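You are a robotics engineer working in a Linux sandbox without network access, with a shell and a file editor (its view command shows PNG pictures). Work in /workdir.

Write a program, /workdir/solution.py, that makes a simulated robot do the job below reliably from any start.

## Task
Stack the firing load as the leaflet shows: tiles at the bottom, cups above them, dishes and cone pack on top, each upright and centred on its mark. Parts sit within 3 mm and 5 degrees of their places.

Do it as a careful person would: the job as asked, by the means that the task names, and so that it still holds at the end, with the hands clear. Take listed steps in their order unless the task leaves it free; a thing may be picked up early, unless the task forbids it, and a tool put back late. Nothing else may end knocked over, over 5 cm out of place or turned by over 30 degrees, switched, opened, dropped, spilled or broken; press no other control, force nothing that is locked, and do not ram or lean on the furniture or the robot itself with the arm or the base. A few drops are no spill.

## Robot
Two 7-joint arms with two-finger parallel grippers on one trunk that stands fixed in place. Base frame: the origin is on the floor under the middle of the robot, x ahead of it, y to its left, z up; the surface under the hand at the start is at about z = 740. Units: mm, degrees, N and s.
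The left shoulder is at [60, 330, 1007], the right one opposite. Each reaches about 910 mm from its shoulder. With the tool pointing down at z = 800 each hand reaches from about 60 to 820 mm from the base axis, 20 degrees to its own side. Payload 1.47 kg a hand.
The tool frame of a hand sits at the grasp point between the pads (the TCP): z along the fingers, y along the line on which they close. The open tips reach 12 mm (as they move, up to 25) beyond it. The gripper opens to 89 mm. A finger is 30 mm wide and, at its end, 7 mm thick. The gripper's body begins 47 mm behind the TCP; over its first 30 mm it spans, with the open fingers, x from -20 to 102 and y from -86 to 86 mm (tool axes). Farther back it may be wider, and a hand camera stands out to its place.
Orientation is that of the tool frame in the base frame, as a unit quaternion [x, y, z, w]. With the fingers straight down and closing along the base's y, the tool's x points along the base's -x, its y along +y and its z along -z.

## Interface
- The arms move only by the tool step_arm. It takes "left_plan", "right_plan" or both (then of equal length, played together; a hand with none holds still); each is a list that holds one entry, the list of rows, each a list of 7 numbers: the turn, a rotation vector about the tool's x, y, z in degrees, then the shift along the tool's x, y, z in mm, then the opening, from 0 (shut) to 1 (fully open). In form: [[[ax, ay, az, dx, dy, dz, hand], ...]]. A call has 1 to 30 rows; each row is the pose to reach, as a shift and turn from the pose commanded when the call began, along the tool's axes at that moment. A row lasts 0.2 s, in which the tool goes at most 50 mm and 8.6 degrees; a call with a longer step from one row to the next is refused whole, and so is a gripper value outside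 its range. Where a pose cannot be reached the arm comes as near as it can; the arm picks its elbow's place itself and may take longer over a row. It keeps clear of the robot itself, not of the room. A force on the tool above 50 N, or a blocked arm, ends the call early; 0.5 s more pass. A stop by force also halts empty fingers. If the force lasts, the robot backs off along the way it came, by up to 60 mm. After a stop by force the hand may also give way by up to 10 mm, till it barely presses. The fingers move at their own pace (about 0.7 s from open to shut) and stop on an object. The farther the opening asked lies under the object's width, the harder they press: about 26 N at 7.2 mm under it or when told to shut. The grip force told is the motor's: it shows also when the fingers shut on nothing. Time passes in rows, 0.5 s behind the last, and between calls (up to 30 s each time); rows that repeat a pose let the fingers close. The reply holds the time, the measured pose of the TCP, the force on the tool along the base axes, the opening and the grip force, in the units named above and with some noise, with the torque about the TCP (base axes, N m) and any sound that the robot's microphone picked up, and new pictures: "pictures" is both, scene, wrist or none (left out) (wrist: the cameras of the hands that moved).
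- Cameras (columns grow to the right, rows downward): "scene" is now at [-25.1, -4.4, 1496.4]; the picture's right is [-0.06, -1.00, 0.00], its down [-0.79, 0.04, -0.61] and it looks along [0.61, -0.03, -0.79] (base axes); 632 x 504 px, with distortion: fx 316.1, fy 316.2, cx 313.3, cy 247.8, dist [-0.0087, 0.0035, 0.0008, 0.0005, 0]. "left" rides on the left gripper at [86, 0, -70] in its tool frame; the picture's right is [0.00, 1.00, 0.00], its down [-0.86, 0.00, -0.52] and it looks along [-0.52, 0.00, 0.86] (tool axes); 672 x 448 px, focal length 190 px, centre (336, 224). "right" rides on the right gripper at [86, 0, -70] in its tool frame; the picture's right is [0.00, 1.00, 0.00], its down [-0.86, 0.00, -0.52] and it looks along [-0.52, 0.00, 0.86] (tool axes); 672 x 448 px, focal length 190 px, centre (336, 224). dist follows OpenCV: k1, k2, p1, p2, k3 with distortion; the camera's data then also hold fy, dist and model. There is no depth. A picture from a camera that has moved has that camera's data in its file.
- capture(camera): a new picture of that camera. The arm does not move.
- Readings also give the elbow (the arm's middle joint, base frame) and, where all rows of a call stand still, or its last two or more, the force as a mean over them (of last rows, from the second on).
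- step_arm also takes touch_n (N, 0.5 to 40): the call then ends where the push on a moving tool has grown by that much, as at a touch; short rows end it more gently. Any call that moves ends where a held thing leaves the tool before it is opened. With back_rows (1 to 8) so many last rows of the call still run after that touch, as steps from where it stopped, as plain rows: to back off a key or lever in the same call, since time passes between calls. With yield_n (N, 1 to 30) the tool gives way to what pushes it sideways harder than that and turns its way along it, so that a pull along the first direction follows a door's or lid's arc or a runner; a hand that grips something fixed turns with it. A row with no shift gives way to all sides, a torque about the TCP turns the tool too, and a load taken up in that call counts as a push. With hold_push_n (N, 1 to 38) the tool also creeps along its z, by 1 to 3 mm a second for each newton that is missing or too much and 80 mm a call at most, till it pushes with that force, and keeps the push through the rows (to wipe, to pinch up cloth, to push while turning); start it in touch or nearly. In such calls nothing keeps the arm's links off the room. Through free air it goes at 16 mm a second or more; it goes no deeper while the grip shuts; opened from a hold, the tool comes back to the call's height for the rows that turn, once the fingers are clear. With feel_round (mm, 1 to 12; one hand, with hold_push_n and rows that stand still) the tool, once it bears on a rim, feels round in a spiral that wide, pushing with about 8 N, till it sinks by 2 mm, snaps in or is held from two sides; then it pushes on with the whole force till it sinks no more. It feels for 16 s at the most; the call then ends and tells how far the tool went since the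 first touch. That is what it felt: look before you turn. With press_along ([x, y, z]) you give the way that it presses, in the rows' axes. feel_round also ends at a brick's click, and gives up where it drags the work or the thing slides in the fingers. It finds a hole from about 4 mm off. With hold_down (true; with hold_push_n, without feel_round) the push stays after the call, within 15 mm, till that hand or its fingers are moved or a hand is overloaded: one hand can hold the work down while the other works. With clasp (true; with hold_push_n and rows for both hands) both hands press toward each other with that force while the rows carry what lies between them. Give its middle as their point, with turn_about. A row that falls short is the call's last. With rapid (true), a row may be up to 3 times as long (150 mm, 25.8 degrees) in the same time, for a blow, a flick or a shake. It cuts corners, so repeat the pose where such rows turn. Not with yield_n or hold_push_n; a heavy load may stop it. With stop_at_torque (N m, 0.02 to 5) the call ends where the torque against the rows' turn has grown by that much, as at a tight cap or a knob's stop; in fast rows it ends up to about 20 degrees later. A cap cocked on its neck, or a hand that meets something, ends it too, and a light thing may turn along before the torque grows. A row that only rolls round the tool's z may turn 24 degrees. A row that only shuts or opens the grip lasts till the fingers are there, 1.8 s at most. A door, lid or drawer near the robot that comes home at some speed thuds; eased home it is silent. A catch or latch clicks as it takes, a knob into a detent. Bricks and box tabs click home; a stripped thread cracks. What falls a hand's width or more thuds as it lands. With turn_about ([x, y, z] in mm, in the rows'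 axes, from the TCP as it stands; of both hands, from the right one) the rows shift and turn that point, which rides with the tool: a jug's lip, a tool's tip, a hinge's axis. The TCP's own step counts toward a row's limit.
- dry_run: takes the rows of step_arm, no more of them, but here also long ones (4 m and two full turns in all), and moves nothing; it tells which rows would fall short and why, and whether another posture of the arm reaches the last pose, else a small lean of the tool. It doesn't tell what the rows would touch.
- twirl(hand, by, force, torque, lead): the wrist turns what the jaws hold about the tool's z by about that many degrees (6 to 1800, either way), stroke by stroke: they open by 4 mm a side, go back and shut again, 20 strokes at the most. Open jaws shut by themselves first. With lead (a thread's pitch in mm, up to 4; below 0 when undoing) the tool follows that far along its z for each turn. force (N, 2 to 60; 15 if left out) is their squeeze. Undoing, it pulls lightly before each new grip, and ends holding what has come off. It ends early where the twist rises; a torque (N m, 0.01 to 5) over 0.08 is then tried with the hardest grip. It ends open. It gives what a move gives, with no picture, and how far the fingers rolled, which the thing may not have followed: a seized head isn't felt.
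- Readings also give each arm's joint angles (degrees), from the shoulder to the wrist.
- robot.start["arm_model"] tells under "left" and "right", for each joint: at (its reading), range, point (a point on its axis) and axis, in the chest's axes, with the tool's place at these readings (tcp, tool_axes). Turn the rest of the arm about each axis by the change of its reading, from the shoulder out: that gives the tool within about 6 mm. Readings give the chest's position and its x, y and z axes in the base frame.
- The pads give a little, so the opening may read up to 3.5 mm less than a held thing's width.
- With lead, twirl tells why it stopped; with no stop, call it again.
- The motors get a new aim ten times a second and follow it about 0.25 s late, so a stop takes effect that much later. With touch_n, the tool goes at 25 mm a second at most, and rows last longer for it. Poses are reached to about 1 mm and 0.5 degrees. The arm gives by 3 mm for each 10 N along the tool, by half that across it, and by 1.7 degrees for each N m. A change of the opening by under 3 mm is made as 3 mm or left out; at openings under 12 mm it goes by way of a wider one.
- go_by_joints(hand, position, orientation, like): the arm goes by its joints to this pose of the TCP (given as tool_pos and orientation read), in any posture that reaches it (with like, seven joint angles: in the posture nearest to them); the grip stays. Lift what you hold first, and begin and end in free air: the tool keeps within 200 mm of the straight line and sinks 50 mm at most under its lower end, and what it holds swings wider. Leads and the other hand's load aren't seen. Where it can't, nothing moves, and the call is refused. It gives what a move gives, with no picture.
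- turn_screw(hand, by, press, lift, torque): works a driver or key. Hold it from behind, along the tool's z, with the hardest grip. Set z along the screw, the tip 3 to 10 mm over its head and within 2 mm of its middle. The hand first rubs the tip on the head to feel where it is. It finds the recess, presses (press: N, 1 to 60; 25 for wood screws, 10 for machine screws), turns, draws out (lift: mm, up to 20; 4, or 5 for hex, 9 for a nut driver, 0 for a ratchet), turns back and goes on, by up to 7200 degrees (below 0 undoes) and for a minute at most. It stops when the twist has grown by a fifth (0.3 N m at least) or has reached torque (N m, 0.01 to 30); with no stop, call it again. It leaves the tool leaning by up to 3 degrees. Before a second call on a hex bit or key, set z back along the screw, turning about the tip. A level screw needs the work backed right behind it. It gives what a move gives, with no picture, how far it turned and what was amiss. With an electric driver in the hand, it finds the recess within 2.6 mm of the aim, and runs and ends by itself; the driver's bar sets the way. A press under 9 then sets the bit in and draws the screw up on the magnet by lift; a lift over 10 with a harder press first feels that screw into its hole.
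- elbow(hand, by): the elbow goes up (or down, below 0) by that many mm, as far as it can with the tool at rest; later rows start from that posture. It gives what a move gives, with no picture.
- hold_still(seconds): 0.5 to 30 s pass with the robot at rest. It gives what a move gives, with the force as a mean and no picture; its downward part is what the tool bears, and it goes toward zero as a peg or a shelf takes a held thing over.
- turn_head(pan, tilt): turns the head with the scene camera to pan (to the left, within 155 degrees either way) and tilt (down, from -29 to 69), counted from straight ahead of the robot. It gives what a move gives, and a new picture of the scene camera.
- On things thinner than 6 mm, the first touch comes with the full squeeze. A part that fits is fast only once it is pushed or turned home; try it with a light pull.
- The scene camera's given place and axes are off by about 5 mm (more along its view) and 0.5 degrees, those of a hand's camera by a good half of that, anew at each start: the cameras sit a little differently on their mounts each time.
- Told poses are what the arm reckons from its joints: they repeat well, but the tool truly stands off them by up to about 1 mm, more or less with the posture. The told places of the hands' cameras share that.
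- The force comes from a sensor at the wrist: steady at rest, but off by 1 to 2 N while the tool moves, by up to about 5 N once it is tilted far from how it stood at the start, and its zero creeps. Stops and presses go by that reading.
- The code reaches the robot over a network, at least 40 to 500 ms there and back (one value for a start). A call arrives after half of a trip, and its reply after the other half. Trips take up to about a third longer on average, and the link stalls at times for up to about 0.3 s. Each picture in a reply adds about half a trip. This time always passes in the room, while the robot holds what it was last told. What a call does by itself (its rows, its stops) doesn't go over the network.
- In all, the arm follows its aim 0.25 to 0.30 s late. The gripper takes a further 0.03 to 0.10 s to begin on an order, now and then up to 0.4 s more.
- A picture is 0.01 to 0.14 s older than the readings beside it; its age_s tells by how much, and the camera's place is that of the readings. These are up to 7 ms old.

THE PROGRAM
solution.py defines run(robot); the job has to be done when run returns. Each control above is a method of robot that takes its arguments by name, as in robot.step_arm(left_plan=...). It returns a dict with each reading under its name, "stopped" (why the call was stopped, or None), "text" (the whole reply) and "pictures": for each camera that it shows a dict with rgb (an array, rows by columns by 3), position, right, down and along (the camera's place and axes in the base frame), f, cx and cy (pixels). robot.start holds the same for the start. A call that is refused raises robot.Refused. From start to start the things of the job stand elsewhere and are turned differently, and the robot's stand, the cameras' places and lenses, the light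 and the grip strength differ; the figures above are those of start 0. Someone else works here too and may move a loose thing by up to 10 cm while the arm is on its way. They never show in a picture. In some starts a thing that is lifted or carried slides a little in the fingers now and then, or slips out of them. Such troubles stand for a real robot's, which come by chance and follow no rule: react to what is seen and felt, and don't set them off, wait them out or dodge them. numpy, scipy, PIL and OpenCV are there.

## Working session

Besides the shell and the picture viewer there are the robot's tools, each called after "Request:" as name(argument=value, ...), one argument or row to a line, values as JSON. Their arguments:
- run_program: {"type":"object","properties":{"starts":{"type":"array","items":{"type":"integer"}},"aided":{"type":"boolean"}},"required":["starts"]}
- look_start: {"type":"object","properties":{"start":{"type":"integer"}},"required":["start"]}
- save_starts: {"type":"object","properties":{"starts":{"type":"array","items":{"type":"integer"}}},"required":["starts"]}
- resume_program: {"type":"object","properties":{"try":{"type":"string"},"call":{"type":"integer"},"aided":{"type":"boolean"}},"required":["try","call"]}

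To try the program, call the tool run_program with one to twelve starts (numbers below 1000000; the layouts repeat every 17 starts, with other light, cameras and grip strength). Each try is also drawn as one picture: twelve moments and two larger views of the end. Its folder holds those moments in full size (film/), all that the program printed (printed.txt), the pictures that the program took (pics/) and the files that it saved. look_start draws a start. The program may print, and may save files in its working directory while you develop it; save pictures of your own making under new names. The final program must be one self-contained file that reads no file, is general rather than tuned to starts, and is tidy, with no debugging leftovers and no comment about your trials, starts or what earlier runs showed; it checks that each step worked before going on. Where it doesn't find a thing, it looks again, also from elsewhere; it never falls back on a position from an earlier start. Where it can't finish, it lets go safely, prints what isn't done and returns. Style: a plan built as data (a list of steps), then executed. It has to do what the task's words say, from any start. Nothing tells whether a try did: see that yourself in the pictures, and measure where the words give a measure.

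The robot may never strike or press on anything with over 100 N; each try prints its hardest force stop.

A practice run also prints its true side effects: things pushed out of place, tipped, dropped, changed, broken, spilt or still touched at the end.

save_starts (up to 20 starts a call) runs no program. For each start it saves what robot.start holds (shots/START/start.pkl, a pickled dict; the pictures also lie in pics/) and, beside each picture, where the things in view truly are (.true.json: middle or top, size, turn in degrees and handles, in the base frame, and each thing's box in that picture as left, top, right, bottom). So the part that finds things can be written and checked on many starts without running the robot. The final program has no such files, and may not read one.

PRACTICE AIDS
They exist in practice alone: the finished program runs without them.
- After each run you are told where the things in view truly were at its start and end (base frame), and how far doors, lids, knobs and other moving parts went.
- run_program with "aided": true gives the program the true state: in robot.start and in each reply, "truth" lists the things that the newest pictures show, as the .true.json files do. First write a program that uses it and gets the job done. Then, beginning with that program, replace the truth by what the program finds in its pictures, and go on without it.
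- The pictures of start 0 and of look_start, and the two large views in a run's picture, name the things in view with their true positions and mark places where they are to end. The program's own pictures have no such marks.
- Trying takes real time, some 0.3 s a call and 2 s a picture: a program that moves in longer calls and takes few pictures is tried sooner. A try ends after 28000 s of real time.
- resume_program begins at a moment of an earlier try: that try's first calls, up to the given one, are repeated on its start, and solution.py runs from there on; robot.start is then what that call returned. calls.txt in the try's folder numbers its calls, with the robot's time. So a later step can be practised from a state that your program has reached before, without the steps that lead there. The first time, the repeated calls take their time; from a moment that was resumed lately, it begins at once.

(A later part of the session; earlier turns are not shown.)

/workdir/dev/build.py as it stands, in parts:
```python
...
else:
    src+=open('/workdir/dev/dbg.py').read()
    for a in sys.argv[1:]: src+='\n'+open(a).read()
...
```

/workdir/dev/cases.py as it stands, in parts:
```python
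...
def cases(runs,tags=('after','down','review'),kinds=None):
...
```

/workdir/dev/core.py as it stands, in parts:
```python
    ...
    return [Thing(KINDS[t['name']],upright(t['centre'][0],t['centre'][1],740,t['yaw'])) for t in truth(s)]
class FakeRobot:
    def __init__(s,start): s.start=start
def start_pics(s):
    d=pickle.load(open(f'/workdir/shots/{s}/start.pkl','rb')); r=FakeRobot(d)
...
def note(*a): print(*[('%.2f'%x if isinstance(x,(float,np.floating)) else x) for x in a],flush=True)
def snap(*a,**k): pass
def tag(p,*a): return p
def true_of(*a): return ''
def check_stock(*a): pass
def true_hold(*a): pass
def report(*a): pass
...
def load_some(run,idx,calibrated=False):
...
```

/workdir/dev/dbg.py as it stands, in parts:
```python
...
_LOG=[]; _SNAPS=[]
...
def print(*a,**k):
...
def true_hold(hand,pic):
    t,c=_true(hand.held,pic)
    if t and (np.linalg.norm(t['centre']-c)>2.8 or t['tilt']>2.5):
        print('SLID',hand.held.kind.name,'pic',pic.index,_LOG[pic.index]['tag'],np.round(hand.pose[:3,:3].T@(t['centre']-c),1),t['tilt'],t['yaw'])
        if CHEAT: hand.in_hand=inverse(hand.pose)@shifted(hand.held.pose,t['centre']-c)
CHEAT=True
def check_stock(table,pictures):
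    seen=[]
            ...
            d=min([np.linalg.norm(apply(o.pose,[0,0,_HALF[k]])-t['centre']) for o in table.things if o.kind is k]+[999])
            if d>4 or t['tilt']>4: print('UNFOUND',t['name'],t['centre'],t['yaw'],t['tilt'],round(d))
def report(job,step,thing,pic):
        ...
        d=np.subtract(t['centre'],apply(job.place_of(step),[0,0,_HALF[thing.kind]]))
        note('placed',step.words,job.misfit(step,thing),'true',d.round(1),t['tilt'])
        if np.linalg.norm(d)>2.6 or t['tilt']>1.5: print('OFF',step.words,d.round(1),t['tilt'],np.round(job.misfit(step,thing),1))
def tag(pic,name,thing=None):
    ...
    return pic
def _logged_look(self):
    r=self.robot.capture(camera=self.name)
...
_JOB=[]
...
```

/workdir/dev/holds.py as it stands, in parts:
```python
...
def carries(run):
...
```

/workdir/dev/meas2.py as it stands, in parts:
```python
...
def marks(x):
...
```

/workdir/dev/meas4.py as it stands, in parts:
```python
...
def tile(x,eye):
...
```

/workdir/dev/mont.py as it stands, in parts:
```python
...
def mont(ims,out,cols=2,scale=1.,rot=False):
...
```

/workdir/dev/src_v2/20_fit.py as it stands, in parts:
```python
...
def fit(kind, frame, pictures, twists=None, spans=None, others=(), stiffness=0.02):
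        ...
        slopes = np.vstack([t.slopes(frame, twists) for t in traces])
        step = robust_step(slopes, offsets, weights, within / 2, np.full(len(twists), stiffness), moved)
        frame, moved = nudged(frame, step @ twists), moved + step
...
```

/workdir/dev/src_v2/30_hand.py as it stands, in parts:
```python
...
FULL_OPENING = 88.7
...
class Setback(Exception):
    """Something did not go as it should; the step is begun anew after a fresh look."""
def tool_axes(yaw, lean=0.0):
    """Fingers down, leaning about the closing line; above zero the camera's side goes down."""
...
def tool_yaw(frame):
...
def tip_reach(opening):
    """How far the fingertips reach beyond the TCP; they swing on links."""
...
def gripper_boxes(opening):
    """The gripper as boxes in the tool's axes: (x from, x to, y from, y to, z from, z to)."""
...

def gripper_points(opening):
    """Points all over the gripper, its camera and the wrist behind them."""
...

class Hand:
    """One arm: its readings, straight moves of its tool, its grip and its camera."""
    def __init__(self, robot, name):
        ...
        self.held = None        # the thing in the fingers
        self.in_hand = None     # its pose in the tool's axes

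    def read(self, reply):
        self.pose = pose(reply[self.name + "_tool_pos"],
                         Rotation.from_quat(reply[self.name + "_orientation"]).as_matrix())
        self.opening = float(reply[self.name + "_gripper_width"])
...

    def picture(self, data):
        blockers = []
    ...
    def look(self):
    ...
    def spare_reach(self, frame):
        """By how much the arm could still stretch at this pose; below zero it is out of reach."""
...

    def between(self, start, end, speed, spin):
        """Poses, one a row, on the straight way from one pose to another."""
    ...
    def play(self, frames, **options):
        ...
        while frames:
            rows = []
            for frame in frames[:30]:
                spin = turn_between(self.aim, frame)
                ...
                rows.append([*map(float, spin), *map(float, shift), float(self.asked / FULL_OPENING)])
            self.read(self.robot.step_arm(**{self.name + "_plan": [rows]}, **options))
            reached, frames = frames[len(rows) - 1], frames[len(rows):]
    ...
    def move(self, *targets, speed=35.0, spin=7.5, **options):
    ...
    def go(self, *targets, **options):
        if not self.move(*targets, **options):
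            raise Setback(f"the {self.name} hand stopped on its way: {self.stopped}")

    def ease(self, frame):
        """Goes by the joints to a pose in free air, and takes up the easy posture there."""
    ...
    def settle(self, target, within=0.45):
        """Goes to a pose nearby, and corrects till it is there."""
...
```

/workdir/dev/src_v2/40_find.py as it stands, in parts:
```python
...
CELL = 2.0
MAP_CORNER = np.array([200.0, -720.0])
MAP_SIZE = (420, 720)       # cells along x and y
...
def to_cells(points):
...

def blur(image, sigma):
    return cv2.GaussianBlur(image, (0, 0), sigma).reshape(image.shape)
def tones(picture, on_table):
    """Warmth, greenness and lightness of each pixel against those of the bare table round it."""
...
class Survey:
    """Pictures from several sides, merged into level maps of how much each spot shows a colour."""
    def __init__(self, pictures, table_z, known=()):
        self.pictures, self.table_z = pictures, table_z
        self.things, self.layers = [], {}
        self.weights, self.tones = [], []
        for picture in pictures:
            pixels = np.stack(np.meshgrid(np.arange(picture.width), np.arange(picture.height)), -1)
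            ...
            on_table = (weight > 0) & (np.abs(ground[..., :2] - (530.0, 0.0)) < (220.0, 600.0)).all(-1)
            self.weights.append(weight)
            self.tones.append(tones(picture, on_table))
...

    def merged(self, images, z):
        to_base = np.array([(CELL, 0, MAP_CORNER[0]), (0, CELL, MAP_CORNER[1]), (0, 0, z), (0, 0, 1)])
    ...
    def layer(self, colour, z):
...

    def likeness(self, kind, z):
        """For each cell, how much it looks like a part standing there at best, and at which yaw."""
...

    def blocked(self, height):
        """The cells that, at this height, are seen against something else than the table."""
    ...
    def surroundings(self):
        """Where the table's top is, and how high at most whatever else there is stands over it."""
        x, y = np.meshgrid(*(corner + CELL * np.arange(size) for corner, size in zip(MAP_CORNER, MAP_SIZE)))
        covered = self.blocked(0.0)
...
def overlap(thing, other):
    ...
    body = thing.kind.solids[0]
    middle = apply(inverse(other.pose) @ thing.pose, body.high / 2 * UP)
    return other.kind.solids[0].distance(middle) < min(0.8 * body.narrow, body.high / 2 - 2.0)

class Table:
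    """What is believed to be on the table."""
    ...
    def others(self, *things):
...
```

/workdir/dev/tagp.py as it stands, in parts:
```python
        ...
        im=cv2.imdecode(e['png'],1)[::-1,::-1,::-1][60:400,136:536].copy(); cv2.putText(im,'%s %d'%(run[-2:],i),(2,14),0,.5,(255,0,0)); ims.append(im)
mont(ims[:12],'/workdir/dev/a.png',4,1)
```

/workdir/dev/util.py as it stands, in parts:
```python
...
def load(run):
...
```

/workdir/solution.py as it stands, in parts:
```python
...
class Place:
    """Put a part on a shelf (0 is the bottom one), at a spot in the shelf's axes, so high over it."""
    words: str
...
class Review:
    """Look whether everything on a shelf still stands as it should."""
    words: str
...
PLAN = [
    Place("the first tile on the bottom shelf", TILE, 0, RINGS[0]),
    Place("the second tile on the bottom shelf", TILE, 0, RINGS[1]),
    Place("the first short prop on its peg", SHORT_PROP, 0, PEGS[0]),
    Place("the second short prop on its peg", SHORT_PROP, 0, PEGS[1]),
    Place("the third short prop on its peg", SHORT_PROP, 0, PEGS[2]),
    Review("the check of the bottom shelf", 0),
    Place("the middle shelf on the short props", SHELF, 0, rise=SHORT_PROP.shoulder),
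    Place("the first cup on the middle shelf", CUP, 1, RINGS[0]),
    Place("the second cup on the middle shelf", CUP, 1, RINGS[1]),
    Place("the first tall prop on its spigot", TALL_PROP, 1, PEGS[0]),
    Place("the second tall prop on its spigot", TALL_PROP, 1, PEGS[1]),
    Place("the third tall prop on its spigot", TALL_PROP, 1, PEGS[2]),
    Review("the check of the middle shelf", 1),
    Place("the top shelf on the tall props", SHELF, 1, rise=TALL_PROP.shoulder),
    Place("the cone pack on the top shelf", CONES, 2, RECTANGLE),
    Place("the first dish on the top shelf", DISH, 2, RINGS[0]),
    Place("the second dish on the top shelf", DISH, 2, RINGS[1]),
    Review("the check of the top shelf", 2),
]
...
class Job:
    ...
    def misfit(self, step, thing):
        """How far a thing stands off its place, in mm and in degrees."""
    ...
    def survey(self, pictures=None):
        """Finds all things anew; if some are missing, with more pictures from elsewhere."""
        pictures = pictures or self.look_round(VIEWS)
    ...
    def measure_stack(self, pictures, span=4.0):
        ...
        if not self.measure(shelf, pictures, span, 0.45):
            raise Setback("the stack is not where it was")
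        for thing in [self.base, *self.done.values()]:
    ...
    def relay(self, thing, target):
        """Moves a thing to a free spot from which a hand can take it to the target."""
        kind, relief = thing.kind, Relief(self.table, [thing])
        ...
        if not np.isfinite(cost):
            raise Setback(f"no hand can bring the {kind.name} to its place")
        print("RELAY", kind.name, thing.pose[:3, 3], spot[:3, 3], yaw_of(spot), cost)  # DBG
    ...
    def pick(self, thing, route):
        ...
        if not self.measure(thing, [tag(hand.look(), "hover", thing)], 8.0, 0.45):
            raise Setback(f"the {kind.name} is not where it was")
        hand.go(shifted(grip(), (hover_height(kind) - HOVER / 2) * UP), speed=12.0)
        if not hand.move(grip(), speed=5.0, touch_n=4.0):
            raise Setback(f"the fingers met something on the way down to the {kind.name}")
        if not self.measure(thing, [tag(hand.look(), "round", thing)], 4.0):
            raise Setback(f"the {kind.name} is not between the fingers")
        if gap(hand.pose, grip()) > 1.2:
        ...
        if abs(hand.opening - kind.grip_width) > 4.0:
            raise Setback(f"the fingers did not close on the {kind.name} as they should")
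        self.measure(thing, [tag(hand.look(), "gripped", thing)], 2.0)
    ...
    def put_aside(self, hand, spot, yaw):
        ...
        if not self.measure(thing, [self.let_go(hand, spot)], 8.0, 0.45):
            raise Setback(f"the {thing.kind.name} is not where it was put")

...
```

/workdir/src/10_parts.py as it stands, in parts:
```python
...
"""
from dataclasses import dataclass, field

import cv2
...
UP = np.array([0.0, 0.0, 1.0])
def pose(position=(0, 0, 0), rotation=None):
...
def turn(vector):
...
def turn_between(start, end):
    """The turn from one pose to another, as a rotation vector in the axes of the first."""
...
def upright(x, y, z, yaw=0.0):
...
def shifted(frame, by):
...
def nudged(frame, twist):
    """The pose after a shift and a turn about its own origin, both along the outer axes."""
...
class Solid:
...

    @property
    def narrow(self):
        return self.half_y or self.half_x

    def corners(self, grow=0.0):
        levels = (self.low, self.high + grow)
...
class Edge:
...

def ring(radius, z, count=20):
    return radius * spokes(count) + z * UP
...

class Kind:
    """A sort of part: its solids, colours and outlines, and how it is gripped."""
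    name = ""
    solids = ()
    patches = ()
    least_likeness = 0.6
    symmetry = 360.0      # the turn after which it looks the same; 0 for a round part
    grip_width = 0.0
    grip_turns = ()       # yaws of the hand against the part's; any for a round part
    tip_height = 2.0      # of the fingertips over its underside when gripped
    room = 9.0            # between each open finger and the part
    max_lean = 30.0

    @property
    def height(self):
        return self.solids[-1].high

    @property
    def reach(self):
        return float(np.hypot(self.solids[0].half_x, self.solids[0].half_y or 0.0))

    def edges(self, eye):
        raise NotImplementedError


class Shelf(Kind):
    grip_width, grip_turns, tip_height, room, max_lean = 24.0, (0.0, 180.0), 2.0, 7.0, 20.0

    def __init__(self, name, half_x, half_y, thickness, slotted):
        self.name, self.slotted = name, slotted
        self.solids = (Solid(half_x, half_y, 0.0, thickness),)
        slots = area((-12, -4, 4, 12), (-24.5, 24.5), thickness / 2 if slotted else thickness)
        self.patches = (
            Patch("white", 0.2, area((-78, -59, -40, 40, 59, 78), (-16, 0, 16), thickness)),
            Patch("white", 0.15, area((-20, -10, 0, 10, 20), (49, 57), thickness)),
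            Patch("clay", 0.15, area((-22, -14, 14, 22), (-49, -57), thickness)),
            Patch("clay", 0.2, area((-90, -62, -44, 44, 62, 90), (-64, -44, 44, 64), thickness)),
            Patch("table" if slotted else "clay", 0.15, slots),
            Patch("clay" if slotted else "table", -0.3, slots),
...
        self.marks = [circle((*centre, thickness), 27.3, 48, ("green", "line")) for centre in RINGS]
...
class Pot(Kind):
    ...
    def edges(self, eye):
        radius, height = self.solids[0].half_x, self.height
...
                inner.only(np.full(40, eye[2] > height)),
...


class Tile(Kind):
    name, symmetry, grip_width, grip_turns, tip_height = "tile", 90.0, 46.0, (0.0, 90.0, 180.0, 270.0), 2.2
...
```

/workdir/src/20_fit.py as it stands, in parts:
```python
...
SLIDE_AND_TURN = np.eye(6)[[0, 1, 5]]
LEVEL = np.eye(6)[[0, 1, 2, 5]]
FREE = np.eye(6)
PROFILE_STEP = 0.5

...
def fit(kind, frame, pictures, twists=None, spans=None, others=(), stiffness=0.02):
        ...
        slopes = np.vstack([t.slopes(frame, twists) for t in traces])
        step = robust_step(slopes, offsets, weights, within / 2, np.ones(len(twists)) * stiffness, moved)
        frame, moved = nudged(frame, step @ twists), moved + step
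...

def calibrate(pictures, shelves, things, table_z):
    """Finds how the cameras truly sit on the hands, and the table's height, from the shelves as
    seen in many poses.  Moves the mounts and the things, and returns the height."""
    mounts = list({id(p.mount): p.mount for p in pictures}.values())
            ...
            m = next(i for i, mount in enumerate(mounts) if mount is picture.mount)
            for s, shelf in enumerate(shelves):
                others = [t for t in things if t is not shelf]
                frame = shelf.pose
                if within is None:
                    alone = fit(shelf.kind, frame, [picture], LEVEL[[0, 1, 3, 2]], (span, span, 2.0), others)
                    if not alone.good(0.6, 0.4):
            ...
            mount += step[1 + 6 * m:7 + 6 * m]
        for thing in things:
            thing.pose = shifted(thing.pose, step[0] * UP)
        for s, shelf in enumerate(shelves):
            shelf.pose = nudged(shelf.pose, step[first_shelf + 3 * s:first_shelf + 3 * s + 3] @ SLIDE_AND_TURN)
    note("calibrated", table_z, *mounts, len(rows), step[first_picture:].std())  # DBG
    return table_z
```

```bash
cd /workdir && python3 - <<'E'
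p='src/10_parts.py'; s=open(p).read()
a=s.index('        inner = circle((0, 0, height'); b=s.index('class Tile')
s=s[:a]+'''        cue, taper = (self.channel, "falls"), 0.02 * height
        inner = circle((0, 0, height - 0.2), radius - 3.7, 40, (self.channel, "rises"))
        return [brim(radius - 1.1 - taper, 4.6 + 2 * taper, -1, eye, 40, cue),
                brim(radius - 0.2, height + 0.2, 1, eye, 40, cue),
                inner.only(np.full(40, eye[2] > height)),
                flanks(radius - taper, 8.0, height - 2.0, eye, int(height / 5), cue)]


'''+s[b:]
open(p,'w').write(s)
p='src/20_fit.py'; s=open(p).read()
s=s.replace("np.full(len(twists), stiffness), moved)","np.ones(len(twists)) * stiffness, moved)")
open(p,'w').write(s)
E
cat > dev/inh2.py <<'E'
# in-hand pose from the 'gripped' picture, used at the 'down' picture against the shelf: error against the truth
import sys; sys.path.insert(0,'/workdir/dev')
from cases import *
from holds import carries
import collections
R=collections.defaultdict(list)
for run in sorted(glob.glob('runs/012_*'))[int(sys.argv[1])::2]:
    log=pickle.load(open(run+'/log.pkl','rb'))['log']
    slid={c[-1][0] for k,c in carries(run) if abs(c[-1][2][2]-c[0][2][2])>2.1}
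    for p,th,shelf,loc,yaw,M in cases([run],tags=('down',)):
        if p.index in slid: continue
        i=max(j for j in range(p.index) if log[j]['tag']=='gripped'); q=load_some(run,[i],True)[0][0]
        t0=q.things[q.entry['thing']]; oth=[o for o in q.things if o is not t0]; so=[o for o in p.things if o is not shelf]
        gs={'flat':fit(shelf.kind,shelf.pose,[p],spans=(4,4,2),others=so),'level':fit(shelf.kind,shelf.pose,[p],LEVEL[[0,1,3,2]],spans=(4,4,2),others=so)}
        n=3 if th.kind.symmetry else 2
        tw=np.vstack([SLIDE_AND_TURN[:n],FREE[2]])
        for name,st in (('flat',1e4),('z5',5.),('z0',.3)):
            f=fit(th.kind,t0.pose,[q],tw,spans=(2,2),others=oth,stiffness=np.array([.02]*n+[st]))
            now=p.entry['tool']@inverse(q.entry['tool'])@f.pose
            for gn,g in gs.items():
                if (gn=='flat')!=(name=='flat') and name!='flat': continue
                m=apply(inverse(g.pose),now[:3,3])
                R[th.kind.name,name,gn].append([*(M@[*(m[:2]-loc),0])[:2],m[2]-shelf.kind.height])
pickle.dump(dict(R),open('/tmp/r%s.pkl'%sys.argv[1],'wb'))
E
export OMP_NUM_THREADS=1; python3 dev/inh2.py 0 & python3 dev/inh2.py 1; wait; python3 - <<'E'
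import pickle,numpy as np
np.set_printoptions(precision=2,suppress=True)
a,b=[pickle.load(open('/tmp/r%d.pkl'%i,'rb')) for i in (0,1)]
for k in sorted(a):
    A=np.array(a[k]+b.get(k,[])); print(k,len(A),'mean',A.mean(0),'sd',A.std(0),'max',np.abs(A).max(0))
E
```

```text
('cone pack', 'flat', 'flat') 7 mean [0.43 0.15 0.1 ] sd [0.62 1.04 0.52] max [1.12 2.27 1.3 ]
('cone pack', 'flat', 'level') 7 mean [0.46 0.35 0.06] sd [0.68 1.08 0.47] max [1.17 2.62 0.85]
('cone pack', 'z0', 'level') 7 mean [0.75 0.35 0.47] sd [0.82 1.01 0.61] max [2.09 2.41 1.42]
('cone pack', 'z5', 'level') 7 mean [0.49 0.32 0.11] sd [0.67 1.03 0.44] max [1.23 2.44 0.79]
('cup', 'flat', 'flat') 23 mean [-0.27  0.36 -0.07] sd [0.73 0.42 0.17] max [1.53 1.06 0.4 ]
('cup', 'flat', 'level') 23 mean [-0.38  0.34 -0.23] sd [0.78 0.47 0.35] max [1.81 1.06 0.85]
('cup', 'z0', 'level') 23 mean [0.42 0.31 0.44] sd [0.56 0.46 0.26] max [1.58 1.07 1.02]
('cup', 'z5', 'level') 23 mean [0.14 0.32 0.2 ] sd [0.61 0.46 0.22] max [1.51 1.07 0.7 ]
('dish', 'flat', 'flat') 13 mean [-0.   -0.04 -0.07] sd [0.7  0.78 0.2 ] max [1.33 1.78 0.51]
('dish', 'flat', 'level') 13 mean [-0.15 -0.09 -0.41] sd [0.76 0.35 0.63] max [1.46 0.77 2.09]
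('dish', 'z0', 'level') 13 mean [ 0.7  -0.04  0.45] sd [0.57 0.32 0.24] max [2.02 0.78 0.76]
('dish', 'z5', 'level') 13 mean [ 0.37 -0.05  0.15] sd [0.63 0.32 0.37] max [1.71 0.78 0.93]
('short prop', 'flat', 'flat') 36 mean [ 0.34 -0.03  0.03] sd [0.78 0.75 0.8 ] max [2.22 1.58 3.8 ]
('short prop', 'flat', 'level') 36 mean [ 0.28 -0.08 -0.01] sd [0.71 0.69 0.87] max [1.84 1.43 4.23]
('short prop', 'z0', 'level') 36 mean [-0.23 -0.09 -0.45] sd [0.71 0.7  0.81] max [1.81 1.45 3.39]
('short prop', 'z5', 'level') 36 mean [ 0.11 -0.08 -0.15] sd [0.7  0.69 0.84] max [1.64 1.43 3.95]
('tall prop', 'flat', 'flat') 30 mean [-0.1  -0.06 -0.08] sd [0.75 0.53 0.31] max [1.95 1.33 0.9 ]
('tall prop', 'flat', 'level') 30 mean [-0.25 -0.14 -0.28] sd [0.9  0.59 0.6 ] max [3.13 1.61 1.99]
('tall prop', 'z0', 'level') 30 mean [-0.51 -0.15 -0.48] sd [0.76 0.59 0.62] max [3.37 1.59 2.25]
('tall prop', 'z5', 'level') 30 mean [-0.42 -0.15 -0.41] sd [0.79 0.59 0.57] max [3.23 1.6  2.09]
('tile', 'flat', 'flat') 22 mean [ 0.16 -0.12  0.02] sd [0.59 0.55 0.18] max [1.57 1.08 0.4 ]
('tile', 'flat', 'level') 22 mean [ 0.25 -0.1   0.26] sd [0.6  0.56 0.47] max [1.79 1.29 1.4 ]
('tile', 'z0', 'level') 22 mean [ 0.52 -0.1   0.57] sd [0.57 0.56 0.28] max [1.51 1.29 1.13]
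('tile', 'z5', 'level') 22 mean [ 0.33 -0.1   0.35] sd [0.57 0.56 0.39] max [1.71 1.28 1.3 ]
```

```bash
cd /workdir && cat > dev/crop.py <<'E'
# crop.py RUN first last x y z [half mm]: crops round a point in the logged pictures
import sys; sys.path.insert(0,'/workdir/dev')
from core import *
run=sys.argv[1]; P,H=load_some(run,range(int(sys.argv[2]),int(sys.argv[3])+1),True); c=np.array([float(a) for a in sys.argv[4:7]]); mm=float(sys.argv[7]) if len(sys.argv)>7 else 50
ims=[]
for p in sorted(P,key=lambda p:np.linalg.norm(p.eye-c))[:12]:
    u,v=p.project(c); half=mm*190/np.linalg.norm(p.eye-c); s=130/half
    if not(0<u<672 and 0<v<448): continue
    im=cv2.warpAffine(np.ascontiguousarray(p.rgb[:,:,::-1]),np.array([[s,0,-(u-half)*s],[0,s,-(v-half)*s]]),(260,260),flags=cv2.INTER_CUBIC)[::-1,::-1].copy()
    cv2.putText(im,'%d'%p.index,(2,14),0,.5,(0,255,255)); ims.append(im)
mont(ims,'dev/a.png',6,1)
E
OMP_NUM_THREADS=1 python3 dev/crop.py runs/012_start37 79 99 498 -202 762; grep -h -A6 dry_run dev/ex*.py | head -30; grep -rh -i "would\|reach" runs/00[3-8]*/printed.txt | head -8 | cut -c1-400
```

```text
    print(robot.dry_run(right_plan=[[[0,0,0,-300,0,0,1]]]))
    b.save()
left hand out of reach, approached as far as the arm can: row 1 (row 1: the arm is stretched; short by 9.0 mm and 1.0 degrees)
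{'stopped': None, 'text': 'right hand would fall short: row 1 (row 1: joint 1 at its end (1 is at the shoulder); short by 22.0 mm and 0.0 degrees; no clear posture reaches the last pose from here; it does with the tool turned by [21.0, -21.0, 0.0] degrees about the base axes)', 'right hand would fall short': 'row 1 (row 1: joint 1 at its end (1 is at the shoulder); short by 22.0 mm and 0.0 degrees
{'stopped': None, 'text': "time: 313.1\nleft_tool_pos: [399.9, 439.8, 1029.1]\nleft_orientation: [-0.259, 0.966, 0.0, 0.0]\nleft_wrist_force: [0.1, 0.6, -0.1]\nleft_wrist_torque: [-0.08, 0.0, 0.01]\nleft_gripper_width: 42.5\nleft_grasp_force: 0.0\nleft_joint angles: [51.6, -44.5, -50.8, 127.4, -33.0, 85.3, -136.5]\nleft_elbow: [-21.2, 497.9, 1239.0]\nright_tool_pos: [481.8, 102.1, 867.6]\nright_or
```

View /workdir/dev/a.png

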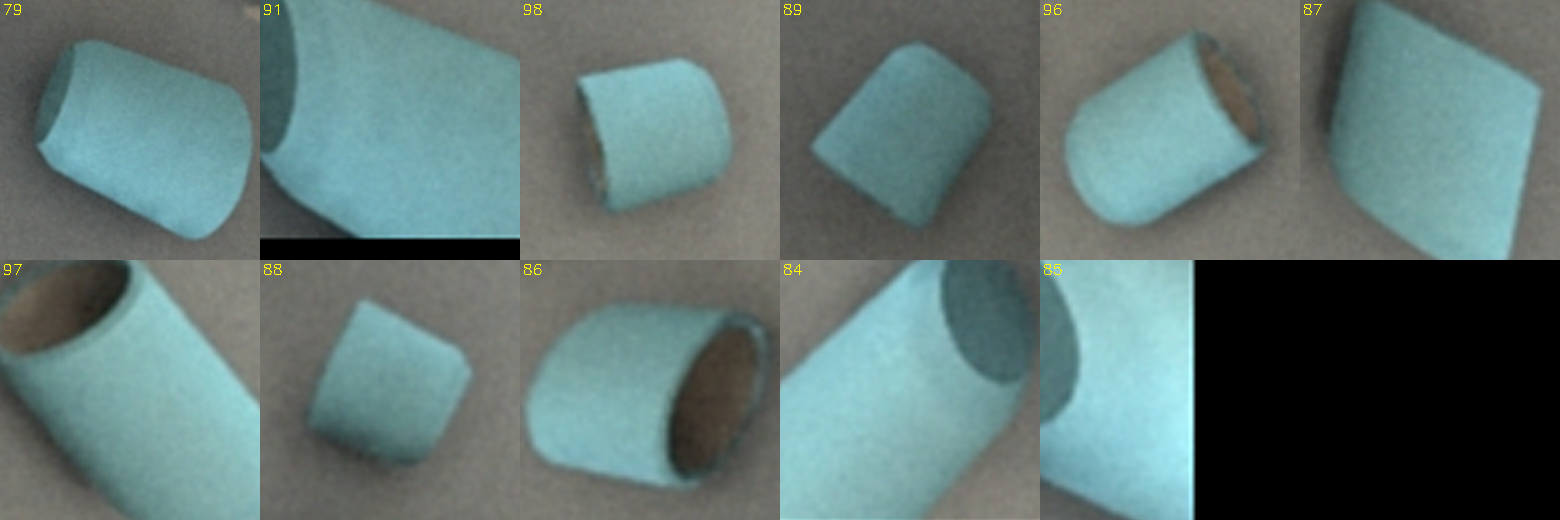

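```bash
cd /workdir && python3 - <<'E'
p='src/10_parts.py'; s=open(p).read()
s=s.replace("from dataclasses import dataclass, field\n","from collections import Counter\nfrom dataclasses import dataclass\nfrom functools import lru_cache\nfrom itertools import islice, product\n")
s=s.replace('''def ring(radius, z, count=20):''','''def section(xs, zs):
    """Points that are level when the part lies on its side."""
    return np.stack(np.meshgrid(xs, [0.0], zs), -1).reshape(-1, 3).astype(float)


def ring(radius, z, count=20):''')
a=s.index('class Kind:')
s=s[:a]+'''class Kind:
    """A sort of part: its solids, colours and outlines, and how it is gripped."""
    name = ""
    solids = ()
    patches = {}          # by the roll about its x axis at which it rests: 0 upright, 90 or 270 on its side
    symmetry = 360.0      # the turn after which it looks the same; 0 for a round part
    grip_turns = ()       # yaws of the hand against the part's; any for a round part
    tip_height = 2.0      # of the fingertips over its underside when gripped
    room = 9.0            # between each open finger and the part
    max_lean = 30.0
    engages = 0.0         # how far what it is put on sticks into it

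    @property
    def height(self):
        return self.solids[-1].high

    @property
    def overlap(self):
        """How far it can slide down before it leaves the fingers."""
        return self.solids[0].high - self.tip_height

    def corners(self):
        return np.vstack([solid.corners() for solid in self.solids])

    def width(self, yaw):
        """Across the part, for a hand at that yaw against it."""
        return 2 * (self.solids[0].half_x if abs(wrap(yaw, 180.0)) > 45 else self.solids[0].narrow)

    def rest(self, roll):
        """Its pose when it rests on a level plane at that roll, with its body over the origin."""
        frame = pose(rotation=turn((roll, 0, 0)))
        middle = apply(frame, self.solids[0].high / 2 * UP)
        return shifted(frame, (0.0, -middle[1], -apply(frame, self.corners())[:, 2].min()))

    def edges(self, eye):
        raise NotImplementedError


class Shelf(Kind):
    grip_turns, tip_height, room, max_lean, engages = (0.0, 180.0), 2.0, 7.0, 20.0, SPIGOT_HEIGHT

    def __init__(self, name, half_x, half_y, thickness, slotted):
        self.name = name
        self.solids = (Solid(half_x, half_y, 0.0, thickness),)
        slots = area((-12, -4, 4, 12), (-24.5, 24.5), thickness / 2 if slotted else thickness)
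        self.patches = {0: (
            Patch("white", 0.2, area((-78, -59, -40, 40, 59, 78), (-16, 0, 16), thickness)),
            Patch("white", 0.15, area((-20, -10, 0, 10, 20), (49, 57), thickness)),
            Patch("clay", 0.15, area((-22, -14, 14, 22), (-49, -57), thickness)),
            Patch("clay", 0.2, area((-90, -62, -44, 44, 62, 90), (-64, -44, 44, 64), thickness)),
            Patch("table" if slotted else "clay", 0.15, slots),
            Patch("clay" if slotted else "table", -0.3, slots),
            Patch("table", 0.15, rectangle((0, 0), half_x + 9, half_y + 9, thickness, 15.0).points))}
        self.marks = [circle((*centre, thickness), 27.3, 48, ("green", "line")) for centre in RINGS]
        self.marks.append(rectangle(RECTANGLE, 27.9, 11.4, thickness, 4.0, ("green", "line")))
        self.marks.append(rectangle((0, 0), half_x - 0.3, half_y - 0.3, thickness, 8.0, ("light", "falls")))
        if slotted:
            self.marks += [rectangle((0, y), 23.0, 12.4, thickness, 5.0, ("light", "rises")) for y in (-24.5, 24.5)]

    def width(self, yaw):
        """Across the bar between the slots."""
        return 24.0

    def edges(self, eye):
        return self.marks


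class Prop(Kind):
    symmetry, engages = 0.0, PEG_HEIGHT

    def __init__(self, name, shoulder):
        self.name, self.shoulder = name, shoulder
        self.solids = (Solid(12.0, None, 0.0, shoulder), Solid(PEG_RADIUS, None, shoulder, shoulder + SPIGOT_HEIGHT))
        self.tip_height = max(4.0, shoulder - 36.0)
        levels = (4.0, shoulder / 2, shoulder - 2.0)
        self.patches = {
            0: ([Patch("clay", weight, ring(7.0, z, 8)) for z, weight in zip(levels, (0.4, 0.3, 0.6))]
                + [Patch("clay", -0.35, ring(21.0, z)) for z in levels]
                + [Patch("clay", -0.3, ring(7.0, shoulder + 28.0, 8))]),
            90: ([Patch("clay", 0.35, section((-6, 0, 6), (z - 1.0, z + 1.0))) for z in levels]
                 + [Patch("clay", 0.3, section((0,), (shoulder + 7.0, shoulder + 11.0))),
                    Patch("clay", -0.5, section((-21, 21), levels)),
                    Patch("clay", -0.3, section((-11, 11), (shoulder + 11.0,))),
                    Patch("clay", -0.5, section((-6, 0, 6), (-9.0, shoulder + 24.0)))])}

    def edges(self, eye):
        body, spigot = self.solids
        hue, shade = ("warm", "falls"), ("light", "any")
        shoulder = circle((0, 0, body.high - 0.3), body.half_x - 0.3, 28, shade)
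        return [brim(body.half_x, 0.2, -1, eye, 28, hue, shade),
                brim(body.half_x, body.high - 0.3, 1, eye, 28, hue, shade),
                shoulder.only(np.full(28, eye[2] > body.high)),
                brim(spigot.half_x - 1.1, spigot.high - 0.3, 1, eye, 14, shade),
                flanks(body.half_x, 2.0, body.high - 1.5, eye, int(body.high / 3), hue, shade),
                flanks(spigot.half_x, spigot.low + 2.0, spigot.high - 2.5, eye, 5, shade)]


class Pot(Kind):
    symmetry = 0.0

    def __init__(self, name, radius, height, colour, tip_height):
        self.name, self.colour, self.tip_height = name, colour, tip_height
        self.solids = (Solid(radius, None, 0.0, height),)
        levels = np.linspace(6.0, height - 6.0, 4)
        self.patches = {
            0: (Patch(colour, 1.3, ring(radius - 2.0, height)), Patch(colour, -1.0, ring(8.0, height, 8)),
                Patch(colour, -0.4, ring(radius + 12.0, height))),
            90: (Patch(colour, 1.35, section(np.linspace(8 - radius, radius - 8, 5), levels)),
                 Patch(colour, -0.5, section((-radius - 10, radius + 10), levels)),
                 Patch(colour, -0.5, section((-14, 0, 14), (-10.0, height + 8.0)))),
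            180: (Patch(colour, 0.65, ring(radius - 5.0, 8.0)), Patch(colour, 0.65, ring(8.0, 0.0, 8)),
                  Patch(colour, -0.6, ring(radius + 12.0, 8.0)))}

    def edges(self, eye):
        radius, height = self.solids[0].half_x, self.height
        cue, taper = (self.colour, "falls"), 0.02 * height
        from_the_side = abs(eye[2]) < 0.5 * np.hypot(eye[0], eye[1])
        foot = (radius - 6.0, 0.8) if from_the_side else (radius - 1.1 - taper, 4.6 + 2 * taper)
        inner = circle((0, 0, height - 0.2), radius - 3.7, 40, (self.colour, "rises"))
        return [brim(*foot, -1, eye, 40, cue),
                brim(radius - 0.2, height + 0.2, 1, eye, 40, cue),
                inner.only(np.full(40, eye[2] > height + 0.15 * np.hypot(eye[0], eye[1]))),
                flanks(radius - taper, 8.0, height - 2.0, eye, int(height / 5), cue)]


class Tile(Kind):
    name, symmetry, grip_turns, tip_height, max_lean = "tile", 90.0, (0.0, 90.0, 180.0, 270.0), 2.2, 25.0
    solids = (Solid(23.0, 23.0, 0.0, 9.0),)
    patches = {0: (Patch("pink", 0.6, ring(9.5, 9.0)), Patch("white", 0.4, area((-18, 18), (-18, 18), 9.0)),
                   Patch("white", -0.4, rectangle((0, 0), 28.0, 28.0, 9.0, 8.0).points))}

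    def __init__(self):
        angles = np.arange(16) * np.pi / 8
        radii = np.tile((18.3, 13.6), 8)
        star = np.column_stack([radii * np.cos(angles), radii * np.sin(angles)])
        self.marks = [rectangle((0, 0), 23.0, 23.0, self.height, 3.5, ("light", "falls")),
                      polygon(star, self.height, 2.5, ("pink", "falls"), trim=2.3),
                      circle((0, 0, self.height), 4.6, 12, ("yellow", "falls"))]

    def edges(self, eye):
        return self.marks


class ConePack(Kind):
    name, grip_turns, tip_height, max_lean = "cone pack", (0.0, 90.0, 180.0, 270.0), 2.5, 25.0
    solids = (Solid(24.0, 9.0, 0.0, 12.0), Solid(18.0, 3.0, 12.0, 36.0))
    cones = (Patch("pink", 0.25, area((-15,), (0,), 19.0)), Patch("green", 0.25, area((15,), (0,), 19.0)))
    lying = (Patch("brick", 0.8, section(np.linspace(-20, 20, 9), (3, 9))),
             Patch("brick", -0.4, section((-32, 32), (3, 9))),
             Patch("brick", -0.4, section(np.linspace(-20, 20, 9), (-8, 24))), *cones)
    patches = {0: (Patch("brick", 0.8, area(np.linspace(-20, 20, 9), (-5, 5), 6.0)),
                   Patch("brick", -0.8, rectangle((0, 0), 32.0, 17.0, 6.0, 6.0).points), *cones),
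               90: lying, 270: lying}

    def edges(self, eye):
        return [box_outline((24.0, 9.0, 5.9), 3.2, eye, 2.2, ("brick", "falls"))]


BASE = Shelf("bottom shelf", 100.0, 75.0, 14.0, slotted=False)
SHELF = Shelf("slotted shelf", 95.0, 70.0, 10.0, slotted=True)
SHORT_PROP = Prop("short prop", 26.0)
TALL_PROP = Prop("tall prop", 56.0)
CUP = Pot("cup", 23.0, 44.0, "teal", 9.0)
DISH = Pot("dish", 27.0, 20.0, "yellow", 3.0)
TILE = Tile()
CONES = ConePack()
KIT = {BASE: 1, SHELF: 2, SHORT_PROP: 3, TALL_PROP: 3, TILE: 2, CUP: 2, DISH: 2, CONES: 1}


@dataclass(eq=False)
class Thing:
    """A part and where it is believed to be."""
    kind: Kind
    pose: np.ndarray

    @property
    def roll(self):
        """How it rests: 0 upright, 90 or 270 on its side, 180 upside down."""
        return round(np.degrees(np.arctan2(self.pose[2, 1], self.pose[2, 2])) / 90) % 4 * 90

    @property
    def middle(self):
        return apply(self.pose, self.kind.solids[0].high / 2 * UP)

    @property
    def top(self):
        return float(apply(self.pose, self.kind.corners())[:, 2].max())

    def bears(self, other):
        """Whether the other thing is over this one."""
        x, y, z = apply(inverse(self.pose), other.middle)
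        return z > self.kind.height and self.kind.solids[0].distance(np.array([x, y, 0.0])) < 8.0


'''
open(p,'w').write(s)

p='src/20_fit.py'; s=open(p).read()
s=s.replace("LEVEL = np.eye(6)[[0, 1, 2, 5]]\nFREE = np.eye(6)\n","LEVEL = np.eye(6)[[0, 1, 5, 2]]\nFREE = np.eye(6)\n")
s=s.replace("LEVEL[[0, 1, 3, 2]]","LEVEL")
open(p,'w').write(s)

p='src/30_hand.py'; s=open(p).read()
a=s.index('def gripper_points'); b=s.index('class Hand')
s=s[:a]+'''@lru_cache(maxsize=64)
def gripper_points(opening):
    """Points all over the gripper, its camera and the wrist behind them."""
    boxes = gripper_boxes(opening) + [(26.0, 104.0, -26.0, 26.0, -77.0, -47.0),
                                      (26.0, 114.0, -24.0, 24.0, -110.0, -77.0),
                                      (-24.0, 24.0, -72.0, 72.0, -110.0, -77.0)]
    points = [ring(42.0, -80.0, 12)] + [ring(58.0, -back, 24) for back in (80.0, 115.0, 160.0, 220.0, 290.0)]
    for box in boxes:
        spacing = 8.0 if box[5] > -40 else 16.0 if box[5] > -60 else 32.0
        axes = [np.linspace(box[i], box[i + 1], int((box[i + 1] - box[i]) / spacing) + 2) for i in (0, 2, 4)]
        grid = np.stack(np.meshgrid(*axes), -1).reshape(-1, 3)
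        on_edge = (np.isclose(grid, box[0::2]) | np.isclose(grid, box[1::2]))
        points.append(grid[(on_edge.sum(1) > 1) | np.isclose(grid[:, 2], box[5])])
    return np.vstack(points)


'''+s[b:]
s=s.replace('''        self.in_hand = None     # its pose in the tool's axes
''','''        self.in_hand = None     # its pose in the tool's axes
        self.held_width = 0.0
        self.taken_from = None
        self.missed = []        # poses that the tool did not get to
''')
s=s.replace('''    def picture(self, data):''','''    @property
    def holding(self):
        return self.held is not None and abs(self.opening - self.held_width) < 4.0

    def picture(self, data):''')
s=s.replace('''    def between(self''','''    def row(self, frame):
        shift = apply(inverse(self.aim), frame[:3, 3])
        return [*map(float, turn_between(self.aim, frame)), *map(float, shift), float(self.asked / FULL_OPENING)]

    def reaches(self, *frames):
        """Asks the robot whether the tool would get through these poses."""
        way = [f for a, b in zip((self.aim, *frames), frames) for f in self.between(a, b, 400.0, 60.0)]
        try:
            return "fall short" not in self.robot.dry_run(**{self.name + "_plan": [[self.row(f) for f in way]]})["text"]
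        except self.robot.Refused:
            return False

    def between(self''')
a=s.index('            rows = []\n'); b=s.index('            self.read(self.robot.step_arm')
s=s[:a]+'''            rows = list(takewhile(lambda row: np.linalg.norm(row[:3]) < 160, map(self.row, frames[:30])))
'''+s[b:]
s=s.replace('''        if not self.move(*targets, **options):
            raise''','''        if not self.move(*targets, **options):
            if self.holding or not self.held:
                self.missed.append(targets[-1])
            raise''')
open(p,'w').write(s)
p='src/10_parts.py'; s=open(p).read()
s=s.replace("from itertools import islice, product","from itertools import product, takewhile")
open(p,'w').write(s)

p='src/40_find.py'; s=open(p).read()
s=s.replace('''        self.things, self.layers = [], {}
        self.weights, self.tones = [], []
''','''        self.things, self.layers = list(known), {}
        self.steepness, self.weights, self.tones = [], [], []
''')
a=s.index('            self.weights.append(weight)'); b=s.index('    def merged')
s=s[:a]+'''            self.steepness.append(weight)
            self.tones.append(tones(picture, on_table))

    def focus(self, z):
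        """Leaves out the pixels of the things found so far that stand higher than z."""
        self.layers, self.weights = {}, [weight.copy() for weight in self.steepness]
        for thing in (t for t in self.things if t.top > z + 4.0):
            for (picture, weight), solid in product(zip(self.pictures, self.weights), thing.kind.solids):
                picture.blank(weight, apply(thing.pose, solid.corners(2.0)))

'''+s[b:]
a=s.index('    def likeness'); b=s.index('    def blocked')
s=s[:a]+'''    def likeness(self, kind, roll, z):
        """For each cell, how much it looks like a part resting there at best, and at which yaw."""
        best, yaws = np.full(MAP_SIZE[::-1], -9.0, np.float32), np.zeros(MAP_SIZE[::-1], np.float32)
        patches = [Patch(p.colour, p.weight, apply(kind.rest(roll), p.points)) for p in kind.patches[roll]]
        half = int(max(np.linalg.norm(patch.points[:, :2], axis=1).max() for patch in patches) / CELL) + 1
        for yaw in np.arange(0.0, 360.0 if roll % 180 else kind.symmetry or 1.0, 6.0):
            kernels = {}
            for patch in patches:
                kernel = kernels.setdefault((patch.colour, z + round(patch.points[0, 2])), np.zeros((2 * half + 1,) * 2))
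                cells = np.round(apply(upright(0, 0, 0, yaw), patch.points) / CELL).astype(int) + half
                np.add.at(kernel, (cells[:, 1], cells[:, 0]), patch.weight / len(cells))
            score = sum(cv2.filter2D(self.layer(*key), -1, kernel) for key, kernel in kernels.items())
            yaws[score > best] = yaw
            best = np.maximum(best, score)
        return blur(best, 0.7), yaws

    def candidates(self, kind, roll, count, z, region):
        """The likeliest spots for a part of this kind that rests so, as (merit, thing)."""
        score, yaws = self.likeness(kind, roll, z)
        score *= region
        for _ in range(count):
            row, column = np.unravel_index(score.argmax(), score.shape)
            likeness = float(score[row, column])
            if likeness < 0.55:
                return
            cv2.circle(score, (int(column), int(row)), int(1.8 * kind.solids[0].narrow / CELL), -9.0, -1)
            spot = upright(*(MAP_CORNER + CELL * np.array([column, row])), z, yaws[row, column])
            near = nearest(self.pictures, spot)
            if roll % 180:
                found = max((fit(kind, spot @ upright(0, 0, 0, by) @ kind.rest(roll), near, SLIDE_AND_TURN, (6.0, 6.0, 12.0),
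                                 self.things) for by in (range(0, 360, 45) if kind is CUP else (0,))), key=lambda f: f.match)
            else:
                found = fit(kind, spot @ kind.rest(roll), near, spans=(5.0, 5.0, 5.0), others=self.things)
            note("  candidate", kind.name, likeness, found.pose[:3, 3], yaw_of(found.pose), found.match, found.seen, roll)  # DBG
            if isinstance(kind, Shelf):
                yield likeness + 0.8, Thing(kind, found.pose)
            elif found.good(0.5, 0.3):
                yield likeness + found.match, Thing(kind, found.pose)

    def missing(self, kinds=KIT):
        counts = {kind: KIT[kind] - sum(thing.kind is kind for thing in self.things) for kind in kinds}
        return {kind: count for kind, count in counts.items() if count > 0}

    def find_standing(self, kinds):
        """Takes in the parts of these kinds that plainly stand upright on the table."""
        if self.missing(kinds):
            self.focus(self.table_z)
            self.accept([candidate for kind, count in self.missing(kinds).items()
                         for candidate in self.candidates(kind, 0, count + 2, self.table_z, 1.0)], 1.55)

    def find_strays(self, shelves):
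        """Looks for the parts still missing in any rest, on the table and on these shelves."""
        candidates = []
        for shelf in [None, *shelves] if self.missing() else ():
            z, region = self.table_z, 1.0
            if shelf:
                z, region = shelf.top, footprint(apply(shelf.pose, shelf.kind.corners()))
            self.focus(z)
            for kind, count in self.missing().items():
                for roll in kind.patches:
                    candidates += self.candidates(kind, roll, count + 1, z, region)
        self.accept(candidates, 1.3)

    def accept(self, candidates, least):
        for merit, thing in sorted(candidates, key=lambda candidate: -candidate[0]):
            if merit >= least and self.missing([thing.kind]) and not any(overlap(thing, other) for other in self.things):
                self.things.append(thing)

'''+s[b:]
s=s.replace('''        x, y = np.meshgrid(*(corner''','''        self.focus(self.table_z)
        x, y = np.meshgrid(*(corner''')
s=s.replace('''def blur(image''','''def footprint(corners):
    """The cells under a convex body."""
    cover = np.zeros(MAP_SIZE[::-1], np.uint8)
    cv2.fillConvexPoly(cover, cv2.convexHull(np.round(to_cells(corners)).astype(np.int32)), 1)
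    return cover


def nearest(pictures, frame):
    return sorted(pictures, key=lambda picture: gap(picture.camera, frame))[:6]


def blur(image''')
s=s.replace('''    middle = apply(inverse(other.pose) @ thing.pose, body.high / 2 * UP)
    return other.kind.solids[0].distance(middle) <''','''    return other.kind.solids[0].distance(apply(inverse(other.pose), thing.middle)) <''')
open(p,'w').write(s)
E
cat > src/50_plan.py <<'E'
# ------------------------------------------------------------------------------------------
# Choosing grips and ways that are in reach and clear of everything
# ------------------------------------------------------------------------------------------

MARGINS = (13.0, 9.0, 6.0, 4.0, 2.0)
HOVER = 22.0          # of the fingertips over a part, before they go down round it
LEANS = (0.0, -8.0, 8.0, -14.0, 14.0, -20.0, 20.0, -25.0, 25.0, -30.0, 30.0, -36.0, 36.0, -42.0, 42.0)


class Relief:
    """How high everything on the table stands, grown by a margin to all sides."""

    def __init__(self, table, without=()):
        self.table = table
        self.things = table.others(*without)
        self.grown = {}

    def heights(self, margin):
        if margin not in self.grown:
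            size = 2 * int(margin / CELL) + 1
            heights = cv2.dilate(self.table.bulk, np.ones((size, size), np.uint8)) + np.float32(self.table.z)
            for thing in self.things:
                for solid in thing.kind.solids:
                    corners = apply(thing.pose, solid.corners(margin))
                    top = corners[:, 2].max() - (margin if isinstance(thing.kind, Shelf) else 0.0)
                    heights[(footprint(corners) > 0) & (heights < top)] = top
            self.grown[margin] = heights
        return self.grown[margin]

    def lift_needed(self, points, margin):
        cells = np.round(to_cells(points)).astype(int)
        heights = self.heights(margin)
        below = heights[np.clip(cells[:, 1], 0, heights.shape[0] - 1), np.clip(cells[:, 0], 0, heights.shape[1] - 1)]
        return float((below - points[:, 2]).max())

    def clearance(self, points):
        if self.lift_needed(points, MARGINS[-1]) >= 0:
            return 0.0
        return next(margin for margin in MARGINS if self.lift_needed(points, margin) < 0)

    def way_over(self, points):
        """The lift that takes the points over everything, and the widest margin that allows one."""
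        for margin in MARGINS:
            lift = max(0.0, self.lift_needed(points, margin) + 5.0)
            if points[:, 2].min() + lift < self.table.z + 230.0 or not lift:
                return lift, margin
        return 0.0, 0.0


def standing_grip(kind, yaw, lean):
    """The tool's pose, in a part's axes, when it holds the part upright."""
    axes = tool_axes(yaw, lean)
    tip_z = kind.tip_height + 15.0 * abs(np.sin(np.radians(lean)))
    middle = (kind.tip_height + min(kind.solids[0].high, kind.tip_height + 30.0)) / 2
    tip = middle * UP + axes[:, 2] * (middle - tip_z) / np.cos(np.radians(lean))
    return pose(tip - tip_reach(kind.width(yaw)) * axes[:, 2], axes)


def turning_grip(kind, rolls, yaw, lean):
    """The tool's pose, in a part's axes, when it takes the part at one roll to set it down at
    another; and from how high the part is then let go, for the fingertips to stay clear."""
    body, reach = kind.solids[0], tip_reach(kind.width(yaw))
    axes = kind.rest(rolls[0])[:3, :3].T @ tool_axes(yaw, lean)
    grip = pose(body.high / 2 * UP + (10.0 - reach) * axes[:, 2], axes)
    for roll, most in zip(rolls, (np.inf, body.high / 2 - 1.0)):
        rest = kind.rest(roll)
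        short = max(0.0, 3.0 - apply(rest @ grip, ((-15.0, 0, reach), (15.0, 0, reach)))[:, 2].min())
        grip = shifted(grip, min(short, most) * rest[2, :3])
    return grip, max(0.0, short - most)


def hover_height(thing, tool):
    """How far the tool has to rise for the fingertips to be well over the thing."""
    return max(thing.top - tool[2, 3] + 22.0 + HOVER, 45.0)


def pose_cost(hand, tool, rise, opening, relief):
    """How awkward a pose of the tool is; infinite where it can't be used."""
    spare = min(hand.spare_reach(tool), hand.spare_reach(shifted(tool, rise * UP)))
    clearance = relief.clearance(apply(tool, gripper_points(opening))) if spare > 5.0 else 0.0
    if not clearance:
        return np.inf
    roll = hand.roll(tool)[1]
    near_stop = max(0.0, 15.0 - roll) + max(0.0, roll - 290.0) / 2
    misses = sum(gap(tool, missed) < 30 and np.linalg.norm(turn_between(tool, missed)) < 22 for missed in hand.missed)
    return (0.12 * max(0.0, 30.0 - spare) + 14.0 / clearance - 14.0 / MARGINS[0] + 0.06 * near_stop + roll / 900.0
            + 4.0 * misses)


@dataclass
class Route:
    """How one hand takes a part, and where it sets it down."""
    cost: float = np.inf
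    hand: Hand = None
    width: float = 0.0
    grip: np.ndarray = None       # the tool's pose in the part's axes
    twist: float = 0.0            # by which the part ends turned about its own axis, against the target
    target: np.ndarray = None


def best_route(hands, thing, target, relief, more_lean=0.0):
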